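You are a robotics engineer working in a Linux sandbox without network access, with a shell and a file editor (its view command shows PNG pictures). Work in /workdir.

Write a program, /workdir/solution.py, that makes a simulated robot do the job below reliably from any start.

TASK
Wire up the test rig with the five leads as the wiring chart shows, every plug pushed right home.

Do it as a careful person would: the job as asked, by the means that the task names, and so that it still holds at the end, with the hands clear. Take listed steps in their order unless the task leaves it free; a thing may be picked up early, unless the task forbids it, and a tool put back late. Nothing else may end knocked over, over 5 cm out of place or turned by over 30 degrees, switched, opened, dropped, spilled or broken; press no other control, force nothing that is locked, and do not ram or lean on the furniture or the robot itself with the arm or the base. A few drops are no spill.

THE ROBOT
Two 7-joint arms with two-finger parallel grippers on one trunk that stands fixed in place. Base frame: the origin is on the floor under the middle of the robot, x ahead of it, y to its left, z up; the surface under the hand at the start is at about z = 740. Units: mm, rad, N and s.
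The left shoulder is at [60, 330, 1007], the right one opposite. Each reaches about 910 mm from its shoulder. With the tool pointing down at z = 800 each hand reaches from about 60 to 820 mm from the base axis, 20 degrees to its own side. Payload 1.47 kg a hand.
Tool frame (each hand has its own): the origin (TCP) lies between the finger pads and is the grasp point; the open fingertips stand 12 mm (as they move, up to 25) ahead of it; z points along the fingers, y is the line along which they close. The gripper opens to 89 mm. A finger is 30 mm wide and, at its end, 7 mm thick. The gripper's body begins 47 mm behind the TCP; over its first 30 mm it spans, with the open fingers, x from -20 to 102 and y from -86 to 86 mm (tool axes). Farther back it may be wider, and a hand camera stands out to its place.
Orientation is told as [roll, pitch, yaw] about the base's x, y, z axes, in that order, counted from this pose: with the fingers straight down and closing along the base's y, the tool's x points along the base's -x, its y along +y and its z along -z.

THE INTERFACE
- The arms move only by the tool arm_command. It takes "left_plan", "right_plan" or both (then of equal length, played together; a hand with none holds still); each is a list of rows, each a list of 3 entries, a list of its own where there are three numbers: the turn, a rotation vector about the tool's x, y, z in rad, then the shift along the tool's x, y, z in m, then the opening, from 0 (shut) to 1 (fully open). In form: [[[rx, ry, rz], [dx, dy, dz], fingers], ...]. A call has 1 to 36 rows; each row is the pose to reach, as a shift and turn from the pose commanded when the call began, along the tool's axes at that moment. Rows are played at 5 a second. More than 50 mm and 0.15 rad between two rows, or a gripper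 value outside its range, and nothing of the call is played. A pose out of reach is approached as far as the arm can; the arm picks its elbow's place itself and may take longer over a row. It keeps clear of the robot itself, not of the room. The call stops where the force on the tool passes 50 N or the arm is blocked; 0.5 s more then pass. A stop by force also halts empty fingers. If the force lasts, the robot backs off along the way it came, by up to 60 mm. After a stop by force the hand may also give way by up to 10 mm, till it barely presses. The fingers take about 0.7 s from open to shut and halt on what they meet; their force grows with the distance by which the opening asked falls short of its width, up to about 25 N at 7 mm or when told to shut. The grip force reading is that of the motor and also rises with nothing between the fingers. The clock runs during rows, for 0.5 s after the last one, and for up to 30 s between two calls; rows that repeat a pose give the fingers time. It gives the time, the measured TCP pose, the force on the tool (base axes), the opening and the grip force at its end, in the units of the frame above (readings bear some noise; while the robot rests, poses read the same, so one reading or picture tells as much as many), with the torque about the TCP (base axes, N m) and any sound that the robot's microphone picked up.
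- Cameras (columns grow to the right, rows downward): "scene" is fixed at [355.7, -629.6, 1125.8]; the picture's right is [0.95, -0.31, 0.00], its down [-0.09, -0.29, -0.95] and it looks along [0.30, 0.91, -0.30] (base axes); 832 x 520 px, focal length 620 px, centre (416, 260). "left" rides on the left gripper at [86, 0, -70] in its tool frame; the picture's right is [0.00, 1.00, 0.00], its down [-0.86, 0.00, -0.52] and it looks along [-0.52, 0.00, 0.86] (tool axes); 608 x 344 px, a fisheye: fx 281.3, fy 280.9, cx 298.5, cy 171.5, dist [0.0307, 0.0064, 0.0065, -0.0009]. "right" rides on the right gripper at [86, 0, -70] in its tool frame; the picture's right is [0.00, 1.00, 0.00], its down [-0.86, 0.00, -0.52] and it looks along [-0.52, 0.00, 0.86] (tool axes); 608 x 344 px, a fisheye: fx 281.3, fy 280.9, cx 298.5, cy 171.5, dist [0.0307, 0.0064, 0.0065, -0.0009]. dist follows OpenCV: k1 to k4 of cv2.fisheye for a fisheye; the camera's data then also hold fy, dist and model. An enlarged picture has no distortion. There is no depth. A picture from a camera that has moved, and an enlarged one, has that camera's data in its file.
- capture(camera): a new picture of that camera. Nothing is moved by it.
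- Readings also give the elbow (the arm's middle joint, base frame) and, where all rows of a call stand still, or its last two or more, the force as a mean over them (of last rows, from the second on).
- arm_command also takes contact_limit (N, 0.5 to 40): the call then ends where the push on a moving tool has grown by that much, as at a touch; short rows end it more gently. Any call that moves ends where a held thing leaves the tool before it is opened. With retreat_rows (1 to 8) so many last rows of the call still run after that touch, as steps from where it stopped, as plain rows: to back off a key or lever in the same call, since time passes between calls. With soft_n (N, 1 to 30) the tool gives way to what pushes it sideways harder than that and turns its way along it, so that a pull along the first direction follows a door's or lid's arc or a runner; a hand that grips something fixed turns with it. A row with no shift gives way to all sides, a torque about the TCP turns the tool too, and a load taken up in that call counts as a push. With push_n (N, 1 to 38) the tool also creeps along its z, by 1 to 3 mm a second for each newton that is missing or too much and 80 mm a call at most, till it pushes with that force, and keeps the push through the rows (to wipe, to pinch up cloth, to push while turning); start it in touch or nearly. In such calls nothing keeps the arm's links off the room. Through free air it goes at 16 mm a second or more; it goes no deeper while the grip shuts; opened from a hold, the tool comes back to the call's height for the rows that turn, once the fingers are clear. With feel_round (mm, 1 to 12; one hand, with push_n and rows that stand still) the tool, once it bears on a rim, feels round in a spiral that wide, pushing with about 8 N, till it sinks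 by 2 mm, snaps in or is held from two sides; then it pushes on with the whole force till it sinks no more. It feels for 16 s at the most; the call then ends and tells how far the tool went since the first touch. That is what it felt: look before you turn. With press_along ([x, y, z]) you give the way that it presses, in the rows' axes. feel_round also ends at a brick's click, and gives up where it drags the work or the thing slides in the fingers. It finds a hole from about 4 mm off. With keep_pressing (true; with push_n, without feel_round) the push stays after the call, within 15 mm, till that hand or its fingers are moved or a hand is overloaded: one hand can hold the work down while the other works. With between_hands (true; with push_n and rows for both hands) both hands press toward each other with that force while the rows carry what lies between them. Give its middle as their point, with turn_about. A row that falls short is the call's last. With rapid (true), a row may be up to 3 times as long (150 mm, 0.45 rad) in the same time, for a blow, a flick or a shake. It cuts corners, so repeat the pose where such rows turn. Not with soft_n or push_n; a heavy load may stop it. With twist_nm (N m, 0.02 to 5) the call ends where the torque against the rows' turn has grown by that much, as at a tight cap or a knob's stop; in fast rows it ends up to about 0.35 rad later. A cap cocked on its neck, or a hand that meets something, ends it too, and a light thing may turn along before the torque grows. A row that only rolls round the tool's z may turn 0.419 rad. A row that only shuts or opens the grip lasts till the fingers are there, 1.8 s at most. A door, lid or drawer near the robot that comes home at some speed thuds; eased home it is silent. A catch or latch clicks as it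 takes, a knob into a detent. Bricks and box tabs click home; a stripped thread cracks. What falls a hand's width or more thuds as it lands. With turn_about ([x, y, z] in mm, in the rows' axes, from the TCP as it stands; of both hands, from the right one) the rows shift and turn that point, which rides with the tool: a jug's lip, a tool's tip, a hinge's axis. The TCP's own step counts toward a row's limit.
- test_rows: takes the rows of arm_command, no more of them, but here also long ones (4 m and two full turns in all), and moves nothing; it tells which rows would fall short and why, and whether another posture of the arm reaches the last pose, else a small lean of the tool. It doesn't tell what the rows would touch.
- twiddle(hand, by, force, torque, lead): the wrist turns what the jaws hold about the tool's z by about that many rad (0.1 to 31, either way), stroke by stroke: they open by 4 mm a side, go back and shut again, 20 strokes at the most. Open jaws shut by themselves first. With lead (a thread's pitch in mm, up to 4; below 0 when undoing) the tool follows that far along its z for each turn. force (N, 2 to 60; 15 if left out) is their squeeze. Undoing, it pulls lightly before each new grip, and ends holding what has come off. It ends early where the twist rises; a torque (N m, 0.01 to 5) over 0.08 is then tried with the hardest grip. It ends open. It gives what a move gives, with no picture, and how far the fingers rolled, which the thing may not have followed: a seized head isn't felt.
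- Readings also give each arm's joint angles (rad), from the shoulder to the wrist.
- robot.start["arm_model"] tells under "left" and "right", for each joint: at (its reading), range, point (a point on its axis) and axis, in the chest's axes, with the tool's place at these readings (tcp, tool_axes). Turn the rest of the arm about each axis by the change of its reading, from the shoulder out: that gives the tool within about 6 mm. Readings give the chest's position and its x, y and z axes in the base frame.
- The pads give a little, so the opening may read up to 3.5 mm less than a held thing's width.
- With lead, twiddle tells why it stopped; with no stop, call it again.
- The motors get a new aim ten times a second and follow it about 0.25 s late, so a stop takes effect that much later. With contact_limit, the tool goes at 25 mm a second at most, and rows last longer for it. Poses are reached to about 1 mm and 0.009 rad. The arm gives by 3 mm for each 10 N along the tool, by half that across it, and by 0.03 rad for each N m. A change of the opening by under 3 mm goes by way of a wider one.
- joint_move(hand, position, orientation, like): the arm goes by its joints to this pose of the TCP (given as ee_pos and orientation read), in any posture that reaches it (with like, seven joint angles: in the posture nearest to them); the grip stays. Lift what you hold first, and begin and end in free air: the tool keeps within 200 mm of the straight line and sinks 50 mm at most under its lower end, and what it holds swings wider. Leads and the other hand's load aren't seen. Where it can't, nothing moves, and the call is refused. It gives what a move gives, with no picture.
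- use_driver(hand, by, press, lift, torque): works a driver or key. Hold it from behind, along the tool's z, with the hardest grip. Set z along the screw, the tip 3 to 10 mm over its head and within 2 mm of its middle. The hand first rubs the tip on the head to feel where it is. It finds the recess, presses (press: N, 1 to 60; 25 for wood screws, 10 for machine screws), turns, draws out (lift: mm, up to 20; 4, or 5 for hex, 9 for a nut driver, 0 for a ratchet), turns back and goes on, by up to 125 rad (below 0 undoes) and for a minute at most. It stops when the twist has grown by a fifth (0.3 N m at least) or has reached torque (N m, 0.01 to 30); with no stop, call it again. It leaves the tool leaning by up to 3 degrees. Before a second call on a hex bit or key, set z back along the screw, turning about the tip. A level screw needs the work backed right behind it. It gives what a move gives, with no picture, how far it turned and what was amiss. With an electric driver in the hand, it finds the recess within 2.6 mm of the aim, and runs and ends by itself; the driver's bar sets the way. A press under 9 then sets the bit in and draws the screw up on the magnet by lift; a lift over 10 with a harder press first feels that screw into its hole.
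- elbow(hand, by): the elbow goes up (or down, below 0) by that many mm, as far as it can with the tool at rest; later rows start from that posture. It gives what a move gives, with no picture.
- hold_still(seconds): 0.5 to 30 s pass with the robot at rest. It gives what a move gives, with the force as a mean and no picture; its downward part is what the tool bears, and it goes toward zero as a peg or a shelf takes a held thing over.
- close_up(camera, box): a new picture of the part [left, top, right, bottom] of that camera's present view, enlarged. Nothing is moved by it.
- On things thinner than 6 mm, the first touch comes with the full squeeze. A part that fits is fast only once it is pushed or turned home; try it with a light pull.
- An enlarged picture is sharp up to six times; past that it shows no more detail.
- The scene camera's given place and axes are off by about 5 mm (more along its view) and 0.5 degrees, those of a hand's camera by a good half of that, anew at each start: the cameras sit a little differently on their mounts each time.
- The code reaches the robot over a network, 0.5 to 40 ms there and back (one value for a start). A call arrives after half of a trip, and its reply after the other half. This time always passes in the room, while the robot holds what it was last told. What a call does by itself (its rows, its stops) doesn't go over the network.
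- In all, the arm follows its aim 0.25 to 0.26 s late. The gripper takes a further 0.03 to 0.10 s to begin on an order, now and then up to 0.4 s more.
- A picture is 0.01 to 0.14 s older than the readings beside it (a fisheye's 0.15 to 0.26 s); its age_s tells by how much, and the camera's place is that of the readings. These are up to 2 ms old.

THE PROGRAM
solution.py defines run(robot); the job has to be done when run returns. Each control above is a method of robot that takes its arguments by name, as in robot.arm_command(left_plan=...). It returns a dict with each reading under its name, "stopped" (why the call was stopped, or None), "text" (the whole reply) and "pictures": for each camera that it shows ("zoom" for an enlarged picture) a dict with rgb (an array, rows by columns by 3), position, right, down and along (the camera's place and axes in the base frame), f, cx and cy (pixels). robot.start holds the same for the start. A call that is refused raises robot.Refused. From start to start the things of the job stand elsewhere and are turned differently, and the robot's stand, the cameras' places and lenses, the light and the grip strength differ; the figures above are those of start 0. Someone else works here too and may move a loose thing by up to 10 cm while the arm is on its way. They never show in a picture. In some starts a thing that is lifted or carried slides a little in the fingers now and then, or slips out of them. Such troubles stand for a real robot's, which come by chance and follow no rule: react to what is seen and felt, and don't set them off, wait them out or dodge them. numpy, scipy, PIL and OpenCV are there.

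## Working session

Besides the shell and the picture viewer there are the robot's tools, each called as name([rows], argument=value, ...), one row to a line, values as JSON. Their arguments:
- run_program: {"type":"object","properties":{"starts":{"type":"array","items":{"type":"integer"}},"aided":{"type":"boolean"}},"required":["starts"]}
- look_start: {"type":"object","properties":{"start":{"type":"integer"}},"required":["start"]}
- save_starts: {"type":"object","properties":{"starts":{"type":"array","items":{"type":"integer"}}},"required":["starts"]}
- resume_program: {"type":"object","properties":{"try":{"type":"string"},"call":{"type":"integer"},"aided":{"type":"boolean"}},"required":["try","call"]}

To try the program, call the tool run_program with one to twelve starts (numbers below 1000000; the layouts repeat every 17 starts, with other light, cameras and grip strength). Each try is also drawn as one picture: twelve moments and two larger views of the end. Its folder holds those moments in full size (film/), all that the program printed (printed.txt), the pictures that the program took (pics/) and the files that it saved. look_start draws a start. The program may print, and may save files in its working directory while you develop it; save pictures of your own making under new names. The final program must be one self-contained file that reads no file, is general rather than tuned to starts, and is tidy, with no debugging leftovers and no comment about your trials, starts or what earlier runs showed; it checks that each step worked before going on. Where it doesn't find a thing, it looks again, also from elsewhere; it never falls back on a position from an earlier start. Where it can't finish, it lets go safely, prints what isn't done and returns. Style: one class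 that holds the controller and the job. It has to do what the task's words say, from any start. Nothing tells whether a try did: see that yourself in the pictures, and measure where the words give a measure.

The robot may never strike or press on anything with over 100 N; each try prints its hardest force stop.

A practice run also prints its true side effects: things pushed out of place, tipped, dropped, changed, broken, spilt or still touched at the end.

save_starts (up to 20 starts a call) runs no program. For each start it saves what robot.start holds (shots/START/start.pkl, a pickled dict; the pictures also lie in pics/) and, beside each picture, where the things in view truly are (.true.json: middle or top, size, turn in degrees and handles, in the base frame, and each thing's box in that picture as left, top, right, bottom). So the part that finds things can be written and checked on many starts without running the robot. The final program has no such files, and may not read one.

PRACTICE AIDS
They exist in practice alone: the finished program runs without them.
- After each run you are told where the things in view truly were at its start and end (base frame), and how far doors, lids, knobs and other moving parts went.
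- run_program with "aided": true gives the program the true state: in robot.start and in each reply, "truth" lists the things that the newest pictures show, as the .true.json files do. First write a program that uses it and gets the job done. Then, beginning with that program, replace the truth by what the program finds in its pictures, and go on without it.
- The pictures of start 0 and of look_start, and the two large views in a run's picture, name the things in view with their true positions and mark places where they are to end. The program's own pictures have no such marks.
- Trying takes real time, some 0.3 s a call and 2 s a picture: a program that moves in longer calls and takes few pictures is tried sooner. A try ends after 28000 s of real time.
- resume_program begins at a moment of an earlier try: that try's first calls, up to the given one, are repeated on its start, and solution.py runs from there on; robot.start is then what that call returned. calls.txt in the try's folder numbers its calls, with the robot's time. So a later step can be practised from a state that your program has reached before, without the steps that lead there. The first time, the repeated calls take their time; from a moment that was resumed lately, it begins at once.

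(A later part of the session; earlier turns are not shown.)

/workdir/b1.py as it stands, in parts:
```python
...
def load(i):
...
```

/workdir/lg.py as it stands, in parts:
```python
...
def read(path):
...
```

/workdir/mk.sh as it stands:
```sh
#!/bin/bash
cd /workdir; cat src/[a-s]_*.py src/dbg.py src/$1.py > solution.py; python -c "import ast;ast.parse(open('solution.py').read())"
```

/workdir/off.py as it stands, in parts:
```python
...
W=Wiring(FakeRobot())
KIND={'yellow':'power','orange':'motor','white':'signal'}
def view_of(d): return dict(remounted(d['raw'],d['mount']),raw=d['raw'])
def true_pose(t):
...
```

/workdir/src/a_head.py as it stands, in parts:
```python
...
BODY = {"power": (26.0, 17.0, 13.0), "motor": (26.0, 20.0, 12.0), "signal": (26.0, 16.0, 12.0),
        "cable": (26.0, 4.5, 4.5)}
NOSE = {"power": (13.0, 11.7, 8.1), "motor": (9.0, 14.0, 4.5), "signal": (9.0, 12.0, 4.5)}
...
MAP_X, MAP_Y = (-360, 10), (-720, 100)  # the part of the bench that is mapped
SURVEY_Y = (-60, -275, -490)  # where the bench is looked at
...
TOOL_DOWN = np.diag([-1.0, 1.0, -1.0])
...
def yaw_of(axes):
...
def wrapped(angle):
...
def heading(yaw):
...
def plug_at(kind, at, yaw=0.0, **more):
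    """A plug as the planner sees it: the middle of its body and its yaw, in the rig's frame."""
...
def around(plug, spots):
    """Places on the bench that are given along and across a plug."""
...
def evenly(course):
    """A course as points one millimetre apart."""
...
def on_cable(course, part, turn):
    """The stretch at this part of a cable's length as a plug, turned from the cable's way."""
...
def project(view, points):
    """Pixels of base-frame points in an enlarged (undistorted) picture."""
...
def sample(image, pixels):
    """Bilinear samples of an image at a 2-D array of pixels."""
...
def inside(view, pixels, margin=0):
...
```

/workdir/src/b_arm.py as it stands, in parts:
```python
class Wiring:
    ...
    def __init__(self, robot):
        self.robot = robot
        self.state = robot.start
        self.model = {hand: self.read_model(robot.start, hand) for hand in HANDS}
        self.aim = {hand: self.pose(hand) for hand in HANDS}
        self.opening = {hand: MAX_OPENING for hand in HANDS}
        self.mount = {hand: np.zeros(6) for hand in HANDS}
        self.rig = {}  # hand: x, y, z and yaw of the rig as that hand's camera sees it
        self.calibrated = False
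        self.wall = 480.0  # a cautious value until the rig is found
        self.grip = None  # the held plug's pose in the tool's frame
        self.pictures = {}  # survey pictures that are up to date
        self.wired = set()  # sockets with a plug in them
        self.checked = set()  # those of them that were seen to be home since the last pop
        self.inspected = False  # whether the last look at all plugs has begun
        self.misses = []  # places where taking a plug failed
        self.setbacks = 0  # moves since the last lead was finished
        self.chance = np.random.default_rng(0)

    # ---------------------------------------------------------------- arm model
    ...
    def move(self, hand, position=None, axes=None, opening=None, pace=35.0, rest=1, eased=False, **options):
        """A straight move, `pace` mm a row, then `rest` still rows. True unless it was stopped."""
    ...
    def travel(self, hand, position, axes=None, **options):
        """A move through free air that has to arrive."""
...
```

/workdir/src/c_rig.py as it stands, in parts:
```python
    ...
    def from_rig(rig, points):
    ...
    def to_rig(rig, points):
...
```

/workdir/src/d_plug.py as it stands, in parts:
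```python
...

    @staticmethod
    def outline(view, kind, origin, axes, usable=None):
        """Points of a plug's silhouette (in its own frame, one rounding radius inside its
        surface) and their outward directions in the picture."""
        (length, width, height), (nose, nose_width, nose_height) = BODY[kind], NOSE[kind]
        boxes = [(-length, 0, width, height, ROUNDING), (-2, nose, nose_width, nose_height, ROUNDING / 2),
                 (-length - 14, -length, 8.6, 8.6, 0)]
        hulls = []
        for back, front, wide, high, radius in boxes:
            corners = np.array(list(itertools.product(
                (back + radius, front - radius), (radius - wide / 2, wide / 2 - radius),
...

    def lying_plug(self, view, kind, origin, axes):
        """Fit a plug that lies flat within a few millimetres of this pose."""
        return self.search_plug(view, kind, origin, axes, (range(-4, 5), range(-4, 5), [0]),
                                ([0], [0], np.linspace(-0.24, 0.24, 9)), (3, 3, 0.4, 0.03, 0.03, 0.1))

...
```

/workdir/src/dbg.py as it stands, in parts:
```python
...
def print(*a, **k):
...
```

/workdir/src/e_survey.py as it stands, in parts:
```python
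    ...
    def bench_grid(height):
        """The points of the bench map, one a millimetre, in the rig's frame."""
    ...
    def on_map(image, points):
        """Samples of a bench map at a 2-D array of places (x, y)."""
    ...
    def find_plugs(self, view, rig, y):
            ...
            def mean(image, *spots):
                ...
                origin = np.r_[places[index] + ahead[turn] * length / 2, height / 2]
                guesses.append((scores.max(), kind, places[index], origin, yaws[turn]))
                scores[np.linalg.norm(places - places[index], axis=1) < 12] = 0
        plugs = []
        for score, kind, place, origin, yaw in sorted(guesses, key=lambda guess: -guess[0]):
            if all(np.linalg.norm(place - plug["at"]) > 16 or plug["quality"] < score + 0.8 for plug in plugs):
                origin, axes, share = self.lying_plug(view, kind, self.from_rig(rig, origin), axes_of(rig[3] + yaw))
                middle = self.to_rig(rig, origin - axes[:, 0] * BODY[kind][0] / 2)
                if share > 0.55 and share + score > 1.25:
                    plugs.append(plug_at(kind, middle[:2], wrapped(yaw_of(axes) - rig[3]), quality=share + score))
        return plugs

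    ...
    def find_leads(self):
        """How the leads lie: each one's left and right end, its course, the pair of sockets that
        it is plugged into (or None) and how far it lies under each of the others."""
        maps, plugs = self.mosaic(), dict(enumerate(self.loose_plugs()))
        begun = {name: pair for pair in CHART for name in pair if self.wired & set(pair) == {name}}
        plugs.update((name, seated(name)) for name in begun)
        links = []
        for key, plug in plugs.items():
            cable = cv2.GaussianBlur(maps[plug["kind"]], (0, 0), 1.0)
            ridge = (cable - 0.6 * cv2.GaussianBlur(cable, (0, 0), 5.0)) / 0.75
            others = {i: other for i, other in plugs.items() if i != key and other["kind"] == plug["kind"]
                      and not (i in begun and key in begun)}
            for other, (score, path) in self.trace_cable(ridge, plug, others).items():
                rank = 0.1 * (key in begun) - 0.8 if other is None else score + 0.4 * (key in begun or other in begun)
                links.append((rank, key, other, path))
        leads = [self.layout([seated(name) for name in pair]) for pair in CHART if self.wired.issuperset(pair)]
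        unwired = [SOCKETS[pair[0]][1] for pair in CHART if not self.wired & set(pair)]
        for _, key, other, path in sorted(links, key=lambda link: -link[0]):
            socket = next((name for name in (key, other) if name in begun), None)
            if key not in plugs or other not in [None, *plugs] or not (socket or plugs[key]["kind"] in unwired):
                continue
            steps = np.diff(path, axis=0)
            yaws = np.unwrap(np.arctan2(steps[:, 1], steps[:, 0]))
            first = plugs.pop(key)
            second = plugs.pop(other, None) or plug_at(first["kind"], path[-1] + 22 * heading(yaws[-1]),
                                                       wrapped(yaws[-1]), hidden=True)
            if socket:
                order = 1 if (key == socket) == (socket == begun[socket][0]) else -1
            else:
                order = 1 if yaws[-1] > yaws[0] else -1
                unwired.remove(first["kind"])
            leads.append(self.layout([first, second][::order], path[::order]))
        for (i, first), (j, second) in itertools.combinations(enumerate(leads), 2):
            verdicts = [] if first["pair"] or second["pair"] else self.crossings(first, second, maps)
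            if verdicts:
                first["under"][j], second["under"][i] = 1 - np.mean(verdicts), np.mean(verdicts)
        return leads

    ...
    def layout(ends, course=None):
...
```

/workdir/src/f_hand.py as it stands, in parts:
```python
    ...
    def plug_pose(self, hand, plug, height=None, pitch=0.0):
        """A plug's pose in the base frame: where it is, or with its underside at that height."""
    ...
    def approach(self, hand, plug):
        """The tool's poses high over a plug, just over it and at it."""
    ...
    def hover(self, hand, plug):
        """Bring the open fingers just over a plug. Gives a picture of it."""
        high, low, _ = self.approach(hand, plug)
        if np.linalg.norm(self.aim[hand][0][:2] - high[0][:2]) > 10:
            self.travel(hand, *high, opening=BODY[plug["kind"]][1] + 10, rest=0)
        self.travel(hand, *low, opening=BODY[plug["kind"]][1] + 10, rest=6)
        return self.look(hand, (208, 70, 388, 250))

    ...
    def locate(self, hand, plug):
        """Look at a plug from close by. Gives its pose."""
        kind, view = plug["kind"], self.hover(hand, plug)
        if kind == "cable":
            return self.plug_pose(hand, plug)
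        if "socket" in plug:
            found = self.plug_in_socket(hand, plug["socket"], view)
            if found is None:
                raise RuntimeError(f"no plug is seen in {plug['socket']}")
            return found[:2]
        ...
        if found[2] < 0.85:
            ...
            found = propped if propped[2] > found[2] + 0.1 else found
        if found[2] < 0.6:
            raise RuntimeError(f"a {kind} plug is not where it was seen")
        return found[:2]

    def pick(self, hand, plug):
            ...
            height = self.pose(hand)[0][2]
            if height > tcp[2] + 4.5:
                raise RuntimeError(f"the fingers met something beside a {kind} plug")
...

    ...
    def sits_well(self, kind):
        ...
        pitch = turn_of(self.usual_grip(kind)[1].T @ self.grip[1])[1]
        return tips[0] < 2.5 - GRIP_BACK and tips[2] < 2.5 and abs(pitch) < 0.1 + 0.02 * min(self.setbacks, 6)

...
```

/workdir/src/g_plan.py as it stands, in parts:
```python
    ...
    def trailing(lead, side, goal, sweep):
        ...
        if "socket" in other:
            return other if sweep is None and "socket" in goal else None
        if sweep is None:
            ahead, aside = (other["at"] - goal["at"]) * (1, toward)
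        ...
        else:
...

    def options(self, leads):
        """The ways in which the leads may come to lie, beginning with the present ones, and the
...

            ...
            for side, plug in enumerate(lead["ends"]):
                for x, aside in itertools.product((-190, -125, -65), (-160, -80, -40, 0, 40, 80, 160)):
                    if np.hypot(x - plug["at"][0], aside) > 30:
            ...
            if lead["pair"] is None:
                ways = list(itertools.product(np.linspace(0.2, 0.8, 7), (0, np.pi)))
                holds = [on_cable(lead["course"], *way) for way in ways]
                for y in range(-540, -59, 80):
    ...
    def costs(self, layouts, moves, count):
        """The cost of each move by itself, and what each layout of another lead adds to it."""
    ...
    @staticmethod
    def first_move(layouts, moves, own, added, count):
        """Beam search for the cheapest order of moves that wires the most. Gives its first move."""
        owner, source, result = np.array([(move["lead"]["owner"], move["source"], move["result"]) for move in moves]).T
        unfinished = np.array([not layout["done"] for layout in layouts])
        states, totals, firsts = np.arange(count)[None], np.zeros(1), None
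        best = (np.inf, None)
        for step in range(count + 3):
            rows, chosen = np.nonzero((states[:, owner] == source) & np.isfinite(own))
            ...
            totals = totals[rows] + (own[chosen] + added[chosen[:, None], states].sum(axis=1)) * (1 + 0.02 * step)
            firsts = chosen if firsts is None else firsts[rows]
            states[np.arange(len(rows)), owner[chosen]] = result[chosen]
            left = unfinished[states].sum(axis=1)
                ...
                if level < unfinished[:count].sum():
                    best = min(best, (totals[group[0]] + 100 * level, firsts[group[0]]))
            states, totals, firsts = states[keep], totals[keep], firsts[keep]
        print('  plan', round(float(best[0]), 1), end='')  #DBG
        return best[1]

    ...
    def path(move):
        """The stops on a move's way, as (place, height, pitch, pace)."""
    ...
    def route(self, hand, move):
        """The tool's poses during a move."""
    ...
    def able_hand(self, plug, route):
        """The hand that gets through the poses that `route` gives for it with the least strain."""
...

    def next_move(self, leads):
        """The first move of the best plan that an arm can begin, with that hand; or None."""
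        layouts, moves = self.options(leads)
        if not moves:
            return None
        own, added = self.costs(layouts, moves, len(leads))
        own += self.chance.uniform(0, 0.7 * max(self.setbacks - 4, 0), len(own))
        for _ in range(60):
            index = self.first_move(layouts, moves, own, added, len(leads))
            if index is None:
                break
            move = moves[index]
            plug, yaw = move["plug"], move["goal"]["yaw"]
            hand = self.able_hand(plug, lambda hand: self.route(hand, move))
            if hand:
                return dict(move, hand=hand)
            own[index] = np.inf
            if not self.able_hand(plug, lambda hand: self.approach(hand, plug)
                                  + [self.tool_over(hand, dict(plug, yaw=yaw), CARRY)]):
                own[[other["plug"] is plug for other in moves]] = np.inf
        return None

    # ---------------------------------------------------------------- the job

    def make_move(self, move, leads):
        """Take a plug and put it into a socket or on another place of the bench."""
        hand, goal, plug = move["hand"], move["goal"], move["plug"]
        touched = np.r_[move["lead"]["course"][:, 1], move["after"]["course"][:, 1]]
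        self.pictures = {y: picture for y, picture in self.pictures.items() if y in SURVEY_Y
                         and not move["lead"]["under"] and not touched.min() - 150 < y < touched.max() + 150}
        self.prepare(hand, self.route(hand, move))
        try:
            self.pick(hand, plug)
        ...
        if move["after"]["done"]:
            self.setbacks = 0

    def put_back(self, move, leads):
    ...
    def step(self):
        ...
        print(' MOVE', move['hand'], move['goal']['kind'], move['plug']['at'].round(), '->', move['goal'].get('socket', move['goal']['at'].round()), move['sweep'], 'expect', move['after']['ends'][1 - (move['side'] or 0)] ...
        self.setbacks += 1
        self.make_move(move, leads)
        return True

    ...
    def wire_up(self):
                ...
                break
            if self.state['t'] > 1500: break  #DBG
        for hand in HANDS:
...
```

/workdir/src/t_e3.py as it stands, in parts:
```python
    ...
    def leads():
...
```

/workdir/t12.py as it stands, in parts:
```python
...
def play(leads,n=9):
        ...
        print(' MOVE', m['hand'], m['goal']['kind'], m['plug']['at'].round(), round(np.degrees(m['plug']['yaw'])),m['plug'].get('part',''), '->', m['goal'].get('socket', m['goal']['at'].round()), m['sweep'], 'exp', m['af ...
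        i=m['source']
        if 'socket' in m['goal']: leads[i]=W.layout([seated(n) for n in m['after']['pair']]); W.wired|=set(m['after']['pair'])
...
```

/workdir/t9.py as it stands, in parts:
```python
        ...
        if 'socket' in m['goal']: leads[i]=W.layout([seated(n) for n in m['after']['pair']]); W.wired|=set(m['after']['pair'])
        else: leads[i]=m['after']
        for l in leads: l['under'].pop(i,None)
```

View /workdir/tmp/mo.png

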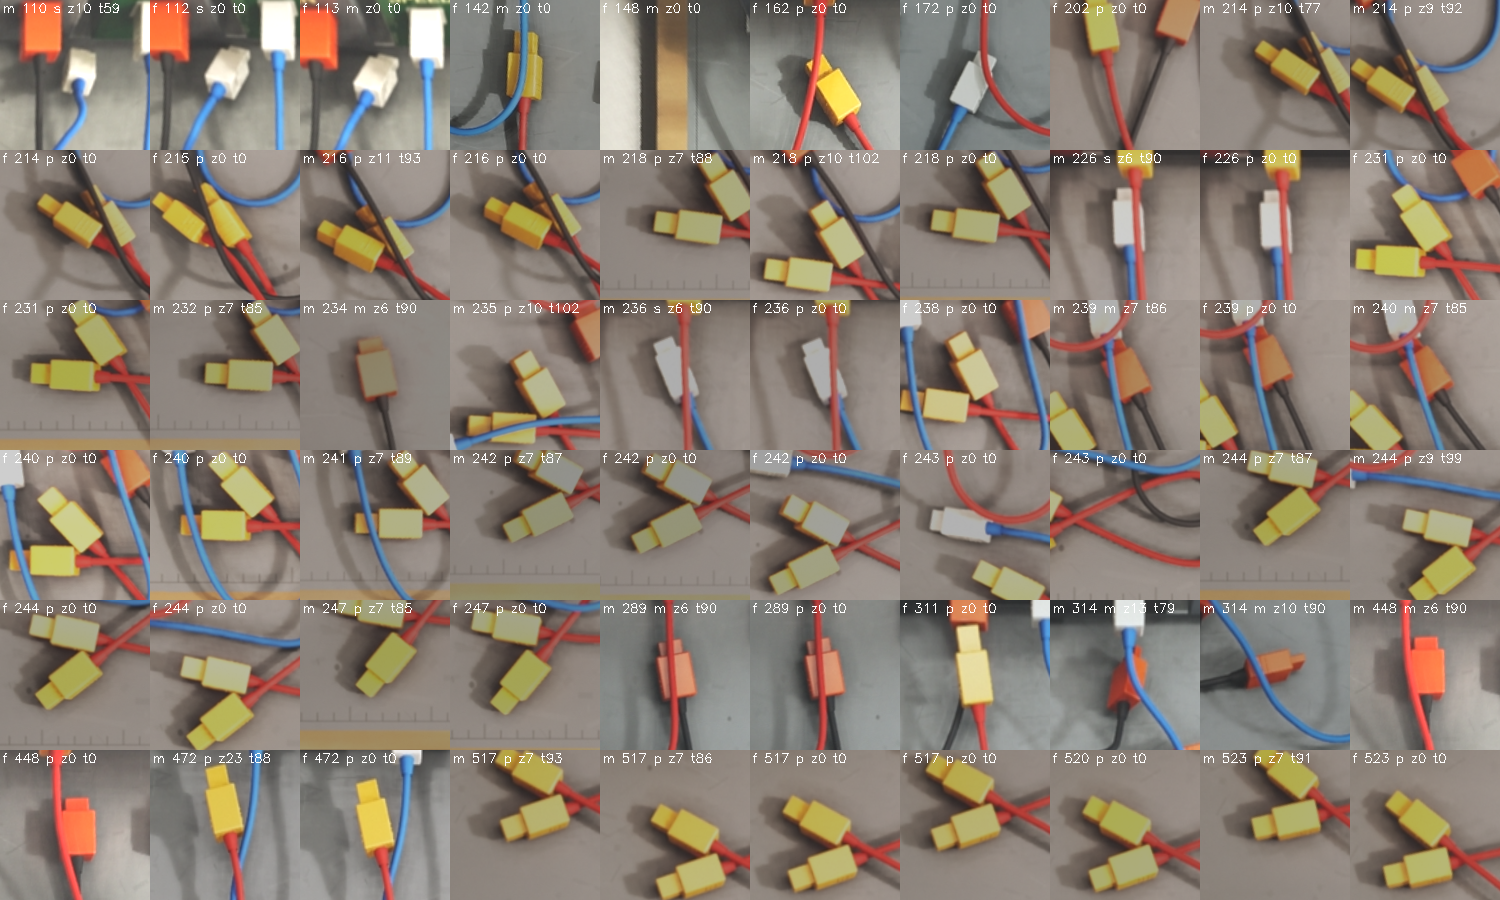

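```bash
cd /workdir; cat > b5.py <<'E'
from b1 import *
def feats(v,rig,k,at,yaw,z):
    g=W.bench_grid(0)[120:350:6,130:770:8]; p=project(v,W.from_rig(rig,g)); ok=inside(v,p,1)
    bench=np.median(sample(v['rgb'],p)[ok],axis=0)
    pts=around(dict(at=at,yaw=yaw),list(itertools.product(range(-10,11,2),range(-6,7,2))))
    px=project(v,W.from_rig(rig,np.c_[pts,np.full(len(pts),z+6)]))
    if not inside(v,px).all(): return None
    raw=sample(v['rgb'],px[None])[0]
    return np.median(raw,axis=0),bench,raw
R=[]
for i in range(len(items)):
    run,n,y,d,T=load(i); v=view_of(d)
    for t in T:
        k=KIND[t['name'].split()[0]]; c=W.to_rig(d['rig'],t['centre']); yaw=np.radians(t['yaw']+90)
        if c[0]>-12 or abs(np.clip(c[1],SURVEY_Y[-1],SURVEY_Y[0])-y)>115 or abs(yaw if yaw<np.pi else yaw-2*np.pi)>1.2: continue
        f=feats(v,d['rig'],k,c[:2]-heading(yaw)*NOSE[k][0]/2,yaw,c[2])
        if f: R.append((k,i,*f))
pickle.dump(R,open('tmp/b5.pkl','wb'))
E
python b5.py; cat > b6.py <<'E'
import pickle,numpy as np,cv2
R=pickle.load(open('tmp/b5.pkl','rb'))
im=np.full((600,1200,3),255,np.uint8)
col={'power':(0,170,170),'motor':(0,80,255),'signal':(255,0,0)}
for k,i,m,b,raw in R:
    c=m/b; c=np.where(m>250,np.maximum(c,0),c); c=c/c.max()
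    cv2.circle(im,(int(100+480*(c[0]-c[2])),int(500-480*(c[1]-c[2]))),2,col[k],-1)
    c=m/m.max()
    cv2.circle(im,(int(700+480*(c[0]-c[2])),int(500-480*(c[1]-c[2]))),2,col[k],-1)
for o in (100,700):
    cv2.line(im,(o,0),(o,600),(0,0,0)); cv2.line(im,(o+48,490),(o+48,510),(0,0,0))
cv2.line(im,(0,500),(1200,500),(0,0,0))
cv2.imwrite('tmp/mo.png',im)
E
python b6.py
```

```text
(no output)
```

View /workdir/tmp/mo.png

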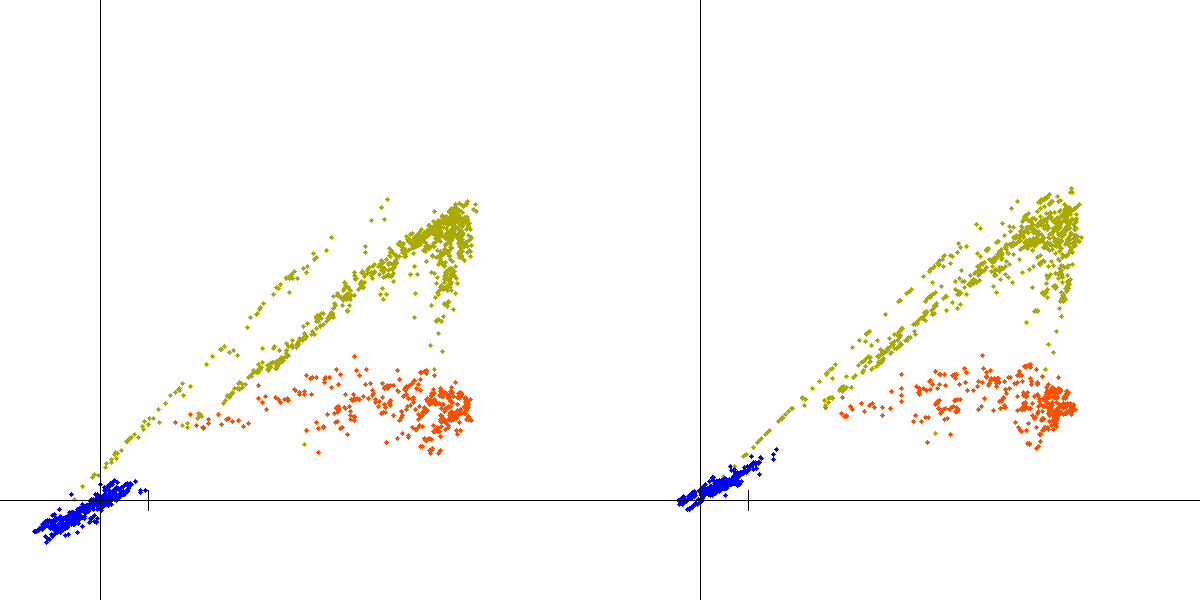

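```bash
cd /workdir; cat > b6.py <<'E'
import pickle,numpy as np,cv2,collections
R=pickle.load(open('tmp/b5.pkl','rb'))
def ok(kind,m):
    red,green,_=(m-m[2])/m.max()
    return {'power':green>0.38*red and (green>0.13 or m.max()>250),'motor':red>0.2 and green<0.35,'signal':red<0.22}[kind]
C=collections.Counter()
for k,i,m,b,raw in R:
    for kk in ('power','motor','signal'): C[k,kk,bool(ok(kk,m))]+=1
    if not ok(k,m): print(k,i,m,b)
for k in sorted(C): print(k,C[k])
E
python b6.py; cat > b7.py <<'E'
from off import *
import collections
from b6 import ok
res=collections.defaultdict(list)
for run in ['025_start6','025_start16','025_start15','025_start1','018_start9','018_start12']:
    for d in read('runs/'+run):
        if d['tag'][:2]!=['hover','locate'] or not d['truth']: continue
        v=view_of(d); T=[t for t in d['truth'] if 'plug' in t['name']]
        if not T: continue
        t=min(T,key=lambda t:np.linalg.norm(np.array(t['centre'])[:2]-d['raw']['tcp'][:2]))
        if t['centre'][2]>748 or np.linalg.norm(np.array(t['centre'])[:2]-d['raw']['tcp'][:2])>20: continue
        k,o,R=true_pose(t)
        if abs(wrapped(yaw_of(R)-yaw_of(d['raw']['tool']@TOOL_DOWN)))>1: continue
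        top=np.array([(x,y,6) for x in range(-23,-2,2) for y in range(-6,7,2)])
        for kk in NOSE:
            oo,RR,s=W.lying_plug(v,kk,o,R)
            m=np.median(sample(v['rgb'],project(v,oo+top@RR.T)[None])[0],axis=0)
            res[k,kk].append((s,ok(kk,m)))
for k in sorted(res): a=np.array(res[k]); print(k,len(a),np.percentile(a[:,0],[0,10,50,90,100]),a[:,1].mean())
E
timeout 550 python b7.py | tail -9
```

```text
power 214 [187.30469 121.125    95.28125] [198.      185.60645 175.17578]
power 484 [204.49512  112.91797   57.265625] [135.21973 129.83008 124.78125]
('motor', 'motor', True) 400
('motor', 'power', False) 287
('motor', 'power', True) 113
('motor', 'signal', False) 400
('power', 'motor', False) 793
('power', 'motor', True) 144
('power', 'power', False) 2
('power', 'power', True) 935
('power', 'signal', False) 908
('power', 'signal', True) 29
('signal', 'motor', False) 636
('signal', 'power', False) 537
('signal', 'power', True) 99
('signal', 'signal', True) 636
('motor', 'motor') 15 [0.92 0.95 1.   1.   1.  ] 1.0
('motor', 'power') 15 [0.27 0.4  0.44 0.54 0.58] 0.13333333333333333
('motor', 'signal') 15 [0.56 0.57 0.59 0.6  0.61] 0.0
('power', 'motor') 24 [0.45 0.52 0.56 0.61 0.65] 0.16666666666666666
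('power', 'power') 24 [0.97 0.98 1.   1.   1.  ] 1.0
('power', 'signal') 24 [0.48 0.54 0.61 0.71 0.83] 0.0
('signal', 'motor') 38 [0.42 0.53 0.56 0.58 0.6 ] 0.02631578947368421
('signal', 'power') 38 [0.45 0.46 0.48 0.54 0.68] 0.10526315789473684
('signal', 'signal') 38 [0.74 0.98 1.   1.   1.  ] 0.9736842105263158
```

```bash
cd /workdir; cp -r src old/src_v3; python - <<'E'
import re
def sub(f,a,b):
    s=open('src/'+f).read(); assert s.count(a)==1,(f,a,s.count(a)); open('src/'+f,'w').write(s.replace(a,b))
sub('a_head.py','"cable": (26.0, 4.5, 4.5)}','"cable": (26.0, 3.5, 4.5)}')
sub('a_head.py','''        self.setbacks = 0  # moves since the last lead was finished
        self.chance = np.random.default_rng(0)
''','''        self.tried = []  # moves since the last lead was finished
''')
sub('f_hand.py','min(self.setbacks, 6)','min(len(self.tried), 6)')
# colour check
sub('d_plug.py','''    def lying_plug(self''','''    @staticmethod
    def has_colour(view, kind, origin, axes):
        """Whether the top of a plug at this pose may have its kind's colour. Glare pales them all."""
        top = np.array(list(itertools.product(range(-23, -2, 2), range(-6, 7, 2), [6])))
        colour = np.median(sample(view["rgb"], project(view, origin + top @ axes.T)[None])[0], axis=0)
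        red, green, _ = (colour - colour[2]) / (colour.max() + 1)
        return {"power": green > 0.45 * red and (green > 0.13 or colour.max() > 250),
                "motor": red > 0.2 and green < 0.35, "signal": red < 0.22}[kind]

    def lying_plug(self''')
sub('e_survey.py','''                if share > 0.55 and share + score > 1.25:
                    plugs.append(plug_at(kind, middle[:2], wrapped(yaw_of(axes) - rig[3]), quality=share + score))
''','''                quality = share + score - 0.35 * (not self.has_colour(view, kind, origin, axes))
                if share > 0.55 and quality > 1.25:
                    plugs.append(plug_at(kind, middle[:2], wrapped(yaw_of(axes) - rig[3]), quality=quality))
''')
sub('f_hand.py','''        if found[2] < 0.6:
            raise RuntimeError(f"a {kind} plug is not where it was seen")
''','''        rivals = [self.lying_plug(view, other, *self.plug_pose(hand, plug))[2]
                  for other in NOSE if other != kind and found[2] < 0.85]
        if found[2] < max([0.6, *rivals]):
            raise RuntimeError(f"a {kind} plug is not where it was seen")
''')
sub('f_hand.py','''        if np.linalg.norm(self.aim[hand][0][:2] - high[0][:2]) > 10:
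            self.travel(hand, *high, opening=BODY[plug["kind"]][1] + 10, rest=0)
        self.travel(hand, *low, opening=BODY[plug["kind"]][1] + 10, rest=6)
''','''        opening = max(BODY[plug["kind"]][1], 14) + 10
        if np.linalg.norm(self.aim[hand][0][:2] - high[0][:2]) > 10:
            self.travel(hand, *high, opening=opening, rest=0)
        self.travel(hand, *low, opening=opening, rest=6)
''')
sub('f_hand.py','if height > tcp[2] + 4.5:','if height > tcp[2] + (9 if kind == "cable" else 4.5):')
# traces
sub('e_survey.py','''            ridge = (cable - 0.6 * cv2.GaussianBlur(cable, (0, 0), 5.0)) / 0.75
''','''            ridge = (cable - 0.6 * cv2.GaussianBlur(cable, (0, 0), 5.0)) / 0.75
            ridge[:10] = ridge[-MAP_X[0]:] = ridge[:, :10] = ridge[:, -10:] = -1
''')
sub('e_survey.py','''            if socket:
                order = 1 if (key == socket) == (socket == begun[socket][0]) else -1
            else:
                order = 1 if yaws[-1] > yaws[0] else -1
                unwired.remove(first["kind"])
            leads.append(self.layout([first, second][::order], path[::order]))
''','''            order = 1 if yaws[-1] > yaws[0] else -1
            if socket is None:
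                unwired.remove(first["kind"])
            elif other is None or (first["at"][1] - second["at"][1]) * order < 25:
                order = 1 if (key == socket) == (socket == begun[socket][0]) else -1
            leads.append(self.layout([first, second][::order], path[::order]))
            leads[-1]["shown"] = self.on_map(maps[first["kind"]], evenly(path[::order])[None])[0]
''')
# planner
sub('g_plan.py','''            return other if sweep is None and "socket" in goal else None
''','''            return other if sweep is None and goal.get("socket") not in (None, other["socket"]) else None
''')
sub('g_plan.py','(-190, -125, -65)','(-170, -120, -65)')
sub('g_plan.py','''                ways = list(itertools.product(np.linspace(0.2, 0.8, 7), (0, np.pi)))
''','''                ways = [(part, turn) for part in np.linspace(0.2, 0.8, 7) for turn in (0, np.pi)
                        if lead["shown"][int(part * len(lead["shown"])) - 8:][:16].mean() > 0.5
                        and -245 < on_cable(lead["course"], part, turn)["at"][0] < -40]
''')
sub('g_plan.py','''    def first_move(layouts, moves, own, added, count):
        """Beam search for the cheapest order of moves that wires the most. Gives its first move."""''','''    def best_plan(layouts, moves, own, added, count):
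        """Beam search for the cheapest order of moves that wires the most."""''')
sub('g_plan.py','''        states, totals, firsts = np.arange(count)[None], np.zeros(1), None
        best = (np.inf, None)
''','''        states, totals, plans = np.arange(count)[None], np.zeros(1), np.zeros((1, 0), int)
        best = (np.inf, [])
''')
sub('g_plan.py','''            firsts = chosen if firsts is None else firsts[rows]
''','')
sub('g_plan.py','''                    best = min(best, (totals[group[0]] + 100 * level, firsts[group[0]]))
            states, totals, firsts = states[keep], totals[keep], firsts[keep]
''','''                    best = min(best, (totals[group[0]] + 100 * level, [*plans[rows[group[0]]], chosen[group[0]]]))
            states, totals, plans = states[keep], totals[keep], np.c_[plans[rows[keep]], chosen[keep]]
''')
s=open('src/g_plan.py').read()
a=s.index('    def next_move'); b=s.index('    # ---------------------------------------------------------------- the job')
s=s[:a]+'''    def next_move(self, leads):
        """The first move of the best plan that the arms can carry out, with its hand; or None."""
        layouts, moves = self.options(leads)
        if not moves:
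            return None
        own, added = self.costs(layouts, moves, len(leads))
        for earlier in self.tried:
            own += [(1.5 + 1.5 * (move["sweep"] == earlier["sweep"])) * all(
                np.linalg.norm(move[key]["at"] - earlier[key]["at"]) < 25 for key in ("plug", "goal")) for move in moves]
        for attempt in range(150):
            plan = self.best_plan(layouts, moves, own, added, len(leads))
            if not plan:
                break
            checked = plan if attempt < 60 else plan[:1]
            for index in checked:
                if "hand" not in moves[index]:
                    self.assign_hand(moves[index], moves)
            own[[move.get("hand", "") is None for move in moves]] = np.inf
            if np.isfinite(own[checked]).all():
                return moves[plan[0]]
        return None

    def assign_hand(self, move, moves):
        """Note which hand can make a move, or None; and None for all moves of a plug that none can take."""
        plug = move["plug"]
        move["hand"] = self.able_hand(plug, lambda hand: self.route(hand, move))
        if move["hand"] is None and not self.able_hand(plug, lambda hand: self.approach(hand, plug)):
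            for other in moves:
                if other["plug"] is plug:
                    other["hand"] = None

'''+s[b:]
open('src/g_plan.py','w').write(s)
sub('g_plan.py','            self.setbacks = 0\n','            self.tried.clear()\n')
sub('g_plan.py','        self.setbacks += 1\n','        self.tried.append(move)\n')
sub('g_plan.py',"self.state['t'] > 1500","self.state['t'] > 2200")
E
sed -i "s/        else: leads\[i\]=m\['after'\]/        else: leads[i]=dict(m['after'],shown=np.ones(400))/" t12.py t9.py
timeout 570 python t12.py 025_start16 297.3 025_start16 584.9 025_start57 809.3 025_start74 629.1 025_start74 572.9
```

```text
s(W)(-55,-349,-2) p(-116,-10,-15)(-133,-72,-15) p(-147,-362,64)(-55,-485,18) m(-137,-132,0)(-185,-236,-27)
  plan 22.9 MOVE left signal [ -13. -292.] 0  -> [-63. -40.] 0.0 exp [ -63. -110.] 1.8
  plan 110.6 MOVE left power [-147. -362.] 64  -> FUSE OUT None exp [ -76. -291.] 1.5
  plan 106.5 MOVE left signal [-63. -40.] 0  -> [ -63. -340.] 0.0 exp [ -63. -410.] 0.8
  plan 102.8 MOVE left motor [-186. -236.] -27  -> MOTOR IN 55.0 exp [ -73. -262.] 0.9
  plan 100.5 MOVE left power [-117.  -11.] -15  -> 12 V None exp [ -96. -103.] 0.4
  plan infp(-117,-10,-15)(-133,-72,-15)<s1.0 s(-64,-41,-9)(-92,-91,-2)
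  plan 2.7  plan 12.0 MOVE left signal [-64. -41.] -9  -> [-63. -40.] 0.0 exp [ -63. -110.] 1.0
  plan 2.7  plan 12.0 MOVE left signal [-63. -40.] 0  -> [-63. -40.] 0.0 exp [ -63. -110.] 0.8
  plan 2.7  plan 12.0 MOVE left signal [-63. -40.] 0  -> [-63. -40.] 0.0 exp [ -63. -110.] 0.8
  plan 2.7  plan 12.0 MOVE left signal [-63. -40.] 0  -> [-63. -40.] 0.0 exp [ -63. -110.] 0.8
  plan 2.7  plan 12.0 MOVE left signal [-63. -40.] 0  -> [-63. -40.] 0.0 exp [ -63. -110.] 0.9
  plan 2.7  plan 12.0 MOVE left signal [-63. -40.] 0  -> [-63. -40.] 0.0 exp [ -63. -110.] 0.9
  plan 2.7  plan 12.0 MOVE left signal [-63. -40.] 0  -> [-63. -40.] 0.0 exp [ -63. -110.] 0.9
  plan 2.7  plan 12.0 MOVE left signal [-63. -40.] 0  -> [-63. -40.] 0.0 exp [ -63. -110.] 0.8
  plan 2.7  plan 12.0 MOVE left signal [-63. -40.] 0  -> [-63. -40.] 0.0 exp [ -63. -110.] 0.8
p(W)(-35,-76,10)
  plan 8.0 MOVE left power [ -13. -146.] 0  -> FUSE OUT -16.0 exp [ -40. -200.] 0.2
s(-86,-477,11)(-74,-539,11) p(-189,-366,0)(-183,-427,2) p(-34,-147,93)(177,-259,-1?)
  plan 30.8  plan 30.8  plan 30.9  plan 31.2  plan 31.3  plan 31.5  plan 31.7  plan 31.8  plan 32.9  plan 32.9  plan 32.9  plan 33.6  plan 34.4  plan 34.8  plan 35.7  plan 38.9  plan 41.1 MOVE left power [ -34. -147.] 93  -> [-190. -147.] None exp [ -87. -259.] 4.9
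  plan 4.9 MOVE left power [-190. -147.] 0  -> 12 V None exp [ -96. -145.] 1.5
  plan 1.7 MOVE left power [-184. -427.] 3  -> POWER -16.0 exp [ -40. -154.] 0.7
  plan 0.2 MOVE right signal [ -74. -540.] 11  -> RADIO OUT None exp [ -66. -459.] 0.4
s(W)(-98,-399,-49) s(-86,-476,11)(-74,-539,10) p(-189,-365,0)(-480,-419,-164?)<p1.0 p(-449,-324,144?)(-183,-426,2)
  plan 6.1 MOVE left signal [ -99. -400.] -50  -> SPEED None exp [ -13. -292.] 1.2
  plan 5.6  plan 5.9 MOVE left power [-184. -427.] 3  -> [ -63. -190.] 0.0 exp [ -63. -120.] 1.4
  plan 2.3 MOVE left power [ -63. -120.] 4  -> 12 V None exp [ -76. -145.] 1.1
  plan 1.7 MOVE left power [-189. -366.] 0  -> FUSE OUT -16.0 exp [ -40. -200.] 0.7
  plan 0.2 MOVE right signal [ -74. -540.] 11  -> RADIO OUT None exp [ -66. -458.] 0.4Traceback (most recent call last):
  File "<stdin>", line 5, in <module>
  File "<stdin>", line 3, in sub
AssertionError: ('a_head.py', '        self.setbacks = 0  # moves since the last lead was finished\n        self.chance = np.random.default_rng(0)\n', 0)
```

```bash
cd /workdir; cat > ed.py <<'E'
def sub(f,a,b):
    s=open('/workdir/src/'+f).read(); assert s.count(a)==1,(f,a,s.count(a)); open('/workdir/src/'+f,'w').write(s.replace(a,b))
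def between(f,a,b,new):
    s=open('/workdir/src/'+f).read(); i=s.index(a); j=s.index(b,i); open('/workdir/src/'+f,'w').write(s[:i]+new+s[j:])
E
python - <<'E'
from ed import *
sub('b_arm.py','''        self.setbacks = 0  # moves since the last lead was finished
        self.chance = np.random.default_rng(0)
''','''        self.tried = []  # moves since the last lead was finished
''')
sub('f_hand.py','min(self.setbacks, 6)','min(len(self.tried), 6)')
sub('d_plug.py','''    def lying_plug(self''','''    @staticmethod
    def has_colour(view, kind, origin, axes):
        """Whether the top of a plug at this pose may have its kind's colour. Glare pales them all."""
        top = np.array(list(itertools.product(range(-23, -2, 2), range(-6, 7, 2), [6])))
        colour = np.median(sample(view["rgb"], project(view, origin + top @ axes.T)[None])[0], axis=0)
        red, green, _ = (colour - colour[2]) / (colour.max() + 1)
        return {"power": green > 0.45 * red and (green > 0.13 or colour.max() > 250),
                "motor": red > 0.2 and green < 0.35, "signal": red < 0.22}[kind]

    def lying_plug(self''')
sub('e_survey.py','''                if share > 0.55 and share + score > 1.25:
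                    plugs.append(plug_at(kind, middle[:2], wrapped(yaw_of(axes) - rig[3]), quality=share + score))
''','''                quality = share + score - 0.35 * (not self.has_colour(view, kind, origin, axes))
                if share > 0.55 and quality > 1.25:
                    plugs.append(plug_at(kind, middle[:2], wrapped(yaw_of(axes) - rig[3]), quality=quality))
''')
sub('f_hand.py','''        if found[2] < 0.6:
            raise RuntimeError(f"a {kind} plug is not where it was seen")
''','''        rivals = [self.lying_plug(view, other, *self.plug_pose(hand, plug))[2]
                  for other in NOSE if other != kind and found[2] < 0.85]
        if found[2] < max([0.6, *rivals]):
            raise RuntimeError(f"a {kind} plug is not where it was seen")
''')
sub('f_hand.py','''        if np.linalg.norm(self.aim[hand][0][:2] - high[0][:2]) > 10:
            self.travel(hand, *high, opening=BODY[plug["kind"]][1] + 10, rest=0)
        self.travel(hand, *low, opening=BODY[plug["kind"]][1] + 10, rest=6)
''','''        opening = max(BODY[plug["kind"]][1], 14) + 10
        if np.linalg.norm(self.aim[hand][0][:2] - high[0][:2]) > 10:
            self.travel(hand, *high, opening=opening, rest=0)
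        self.travel(hand, *low, opening=opening, rest=6)
''')
sub('f_hand.py','if height > tcp[2] + 4.5:','if height > tcp[2] + (9 if kind == "cable" else 4.5):')
sub('e_survey.py','''            ridge = (cable - 0.6 * cv2.GaussianBlur(cable, (0, 0), 5.0)) / 0.75
''','''            ridge = (cable - 0.6 * cv2.GaussianBlur(cable, (0, 0), 5.0)) / 0.75
            ridge[:10] = ridge[-MAP_X[0]:] = ridge[:, :10] = ridge[:, -10:] = -1
''')
sub('e_survey.py','''            if socket:
                order = 1 if (key == socket) == (socket == begun[socket][0]) else -1
            else:
                order = 1 if yaws[-1] > yaws[0] else -1
                unwired.remove(first["kind"])
            leads.append(self.layout([first, second][::order], path[::order]))
''','''            order = 1 if yaws[-1] > yaws[0] else -1
            if socket is None:
                unwired.remove(first["kind"])
            elif other is None or (first["at"][1] - second["at"][1]) * order < 25:
                order = 1 if (key == socket) == (socket == begun[socket][0]) else -1
            leads.append(self.layout([first, second][::order], path[::order]))
            leads[-1]["shown"] = self.on_map(maps[first["kind"]], evenly(path[::order])[None])[0]
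''')
sub('g_plan.py','''            return other if sweep is None and "socket" in goal else None
''','''            return other if sweep is None and goal.get("socket") not in (None, other["socket"]) else None
''')
sub('g_plan.py','(-190, -125, -65)','(-170, -120, -65)')
sub('g_plan.py','''                ways = list(itertools.product(np.linspace(0.2, 0.8, 7), (0, np.pi)))
''','''                ways = [(part, turn) for part in np.linspace(0.2, 0.8, 7) for turn in (0, np.pi)
                        if lead["shown"][int(part * len(lead["shown"])) - 8:][:16].mean() > 0.5
                        and -245 < on_cable(lead["course"], part, turn)["at"][0] < -40]
''')
sub('g_plan.py','''    def first_move(layouts, moves, own, added, count):
        """Beam search for the cheapest order of moves that wires the most. Gives its first move."""''','''    def best_plan(layouts, moves, own, added, count):
        """Beam search for the cheapest order of moves that wires the most."""''')
sub('g_plan.py','''        states, totals, firsts = np.arange(count)[None], np.zeros(1), None
        best = (np.inf, None)
''','''        states, totals, plans = np.arange(count)[None], np.zeros(1), np.zeros((1, 0), int)
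        best = (np.inf, [])
''')
sub('g_plan.py','''            firsts = chosen if firsts is None else firsts[rows]
''','')
sub('g_plan.py','''                    best = min(best, (totals[group[0]] + 100 * level, firsts[group[0]]))
            states, totals, firsts = states[keep], totals[keep], firsts[keep]
''','''                    best = min(best, (totals[group[0]] + 100 * level, [*plans[rows[group[0]]], chosen[group[0]]]))
            states, totals, plans = states[keep], totals[keep], np.c_[plans[rows[keep]], chosen[keep]]
''')
between('g_plan.py','    def next_move','    # ---------------------------------------------------------------- the job','''    def next_move(self, leads):
        """The first move of the best plan that the arms can carry out, with its hand; or None."""
        layouts, moves = self.options(leads)
        if not moves:
            return None
        own, added = self.costs(layouts, moves, len(leads))
        for earlier in self.tried:
            own += [(1.5 + 1.5 * (move["sweep"] == earlier["sweep"])) * all(
                np.linalg.norm(move[key]["at"] - earlier[key]["at"]) < 25 for key in ("plug", "goal")) for move in moves]
        for attempt in range(150):
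            plan = self.best_plan(layouts, moves, own, added, len(leads))
            if not plan:
                break
            checked = plan if attempt < 60 else plan[:1]
            for index in checked:
                if "hand" not in moves[index]:
                    self.assign_hand(moves[index], moves)
            own[[move.get("hand", "") is None for move in moves]] = np.inf
            if np.isfinite(own[checked]).all():
                return moves[plan[0]]
        return None

    def assign_hand(self, move, moves):
        """Note which hand can make a move, or None; and None for all moves of a plug that none can take."""
        plug = move["plug"]
        move["hand"] = self.able_hand(plug, lambda hand: self.route(hand, move))
        if move["hand"] is None and not self.able_hand(plug, lambda hand: self.approach(hand, plug)):
            for other in moves:
                if other["plug"] is plug:
                    other["hand"] = None

''')
sub('g_plan.py','            self.setbacks = 0\n','            self.tried.clear()\n')
sub('g_plan.py','        self.setbacks += 1\n','        self.tried.append(move)\n')
sub('g_plan.py',"self.state['t'] > 1500","self.state['t'] > 2200")
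E
sed -i "s/        i=m\['source'\]/        i=m['source']; W.wired-={m['plug'].get('socket')}/" t12.py
timeout 570 python t12.py 025_start16 297.3 025_start16 584.9 025_start57 809.3 025_start74 629.1 025_start74 572.9 | sed -e 's/\(  plan [0-9.]*\)\{3,\}\(  plan\)/ ...\2/'
```

```text
s(W)(-55,-349,-2) p(-116,-10,-15)(-133,-72,-15) p(-147,-362,64)(-55,-485,18) m(-137,-132,0)(-185,-236,-27)
  plan 22.9  plan 23.2 MOVE left power [-117.  -11.] -15  -> FUSE OUT 0.0 exp [ -40. -216.] 3.0
  plan 21.1 MOVE left cable [-192. -502.] -54 0.5 -> [-208.  -66.] 0.0 exp [-80. -92.] 1.3
  plan 6.0 MOVE left signal [ -56. -349.] -3  -> SPEED None exp [ -13. -292.] 1.0
  plan 5.9 MOVE left motor [-186. -236.] -27  -> MOTOR IN 110.0 exp [-106. -240.] 0.9
  plan 0.2 MOVE left power [-80. -92.] 0  -> FUSE IN None exp [-62. -11.] 0.3
p(-117,-10,-15)(-133,-72,-15)<s1.0 s(-64,-41,-9)(-92,-91,-2)
 ...  plan 13.2 MOVE left signal [-64. -41.] -9  -> DATA 55.0 exp [ -73. -384.] 2.9
  plan 0.5 MOVE left power [-117.  -11.] -15  -> 12 V None exp [ -97. -103.] 0.5
p(-35,-76,10)(W)
  plan 8.2 MOVE left power [ -13. -146.] 0  -> POWER -16.0 exp [ -40. -154.] 0.4
s(-86,-477,11)(-74,-539,11) p(-189,-366,0)(-183,-427,2) p(-25,-435,-109?)(-34,-147,93)
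 ...  plan 32.0 MOVE left power [ -34. -147.] 93  -> POWER 0.0 exp [ -40. -138.] 2.7
  plan 4.0 MOVE left power [-189. -366.] 0  -> [-170. -326.] None exp [-184. -431.] 0.8
  plan 1.9 MOVE left power [-170. -326.] 0  -> 12 V 0.0 exp [-40. -70.] 0.8
  plan 0.2 MOVE right signal [ -74. -540.] 11  -> RADIO OUT None exp [ -66. -459.] 0.4
s(W)(-98,-399,-49) s(-86,-476,11)(-74,-539,10) p(-189,-365,0)(-183,-426,2) p(-9,-439,-94?)(-34,-147,93)
 ...  plan 33.0 MOVE left power [ -34. -147.] 93  -> POWER 0.0 exp [ -40. -138.] 3.6
  plan 4.5 MOVE left signal [ -99. -400.] -50  -> SPEED None exp [ -13. -292.] 1.1
  plan 4.0 MOVE left power [-189. -366.] 0  -> [-170. -326.] None exp [-184. -430.] 1.1
  plan 1.9 MOVE left power [-170. -326.] 0  -> 12 V 0.0 exp [-40. -70.] 0.8
  plan 0.2 MOVE right signal [ -74. -540.] 11  -> RADIO OUT None exp [ -66. -458.] 0.4
```

```bash
cd /workdir; python - <<'E'
from ed import *
sub('e_survey.py','ridge[-MAP_X[0]:]','ridge[-20:]')
E
./mk.sh t_run
```

```text
(no output)
```

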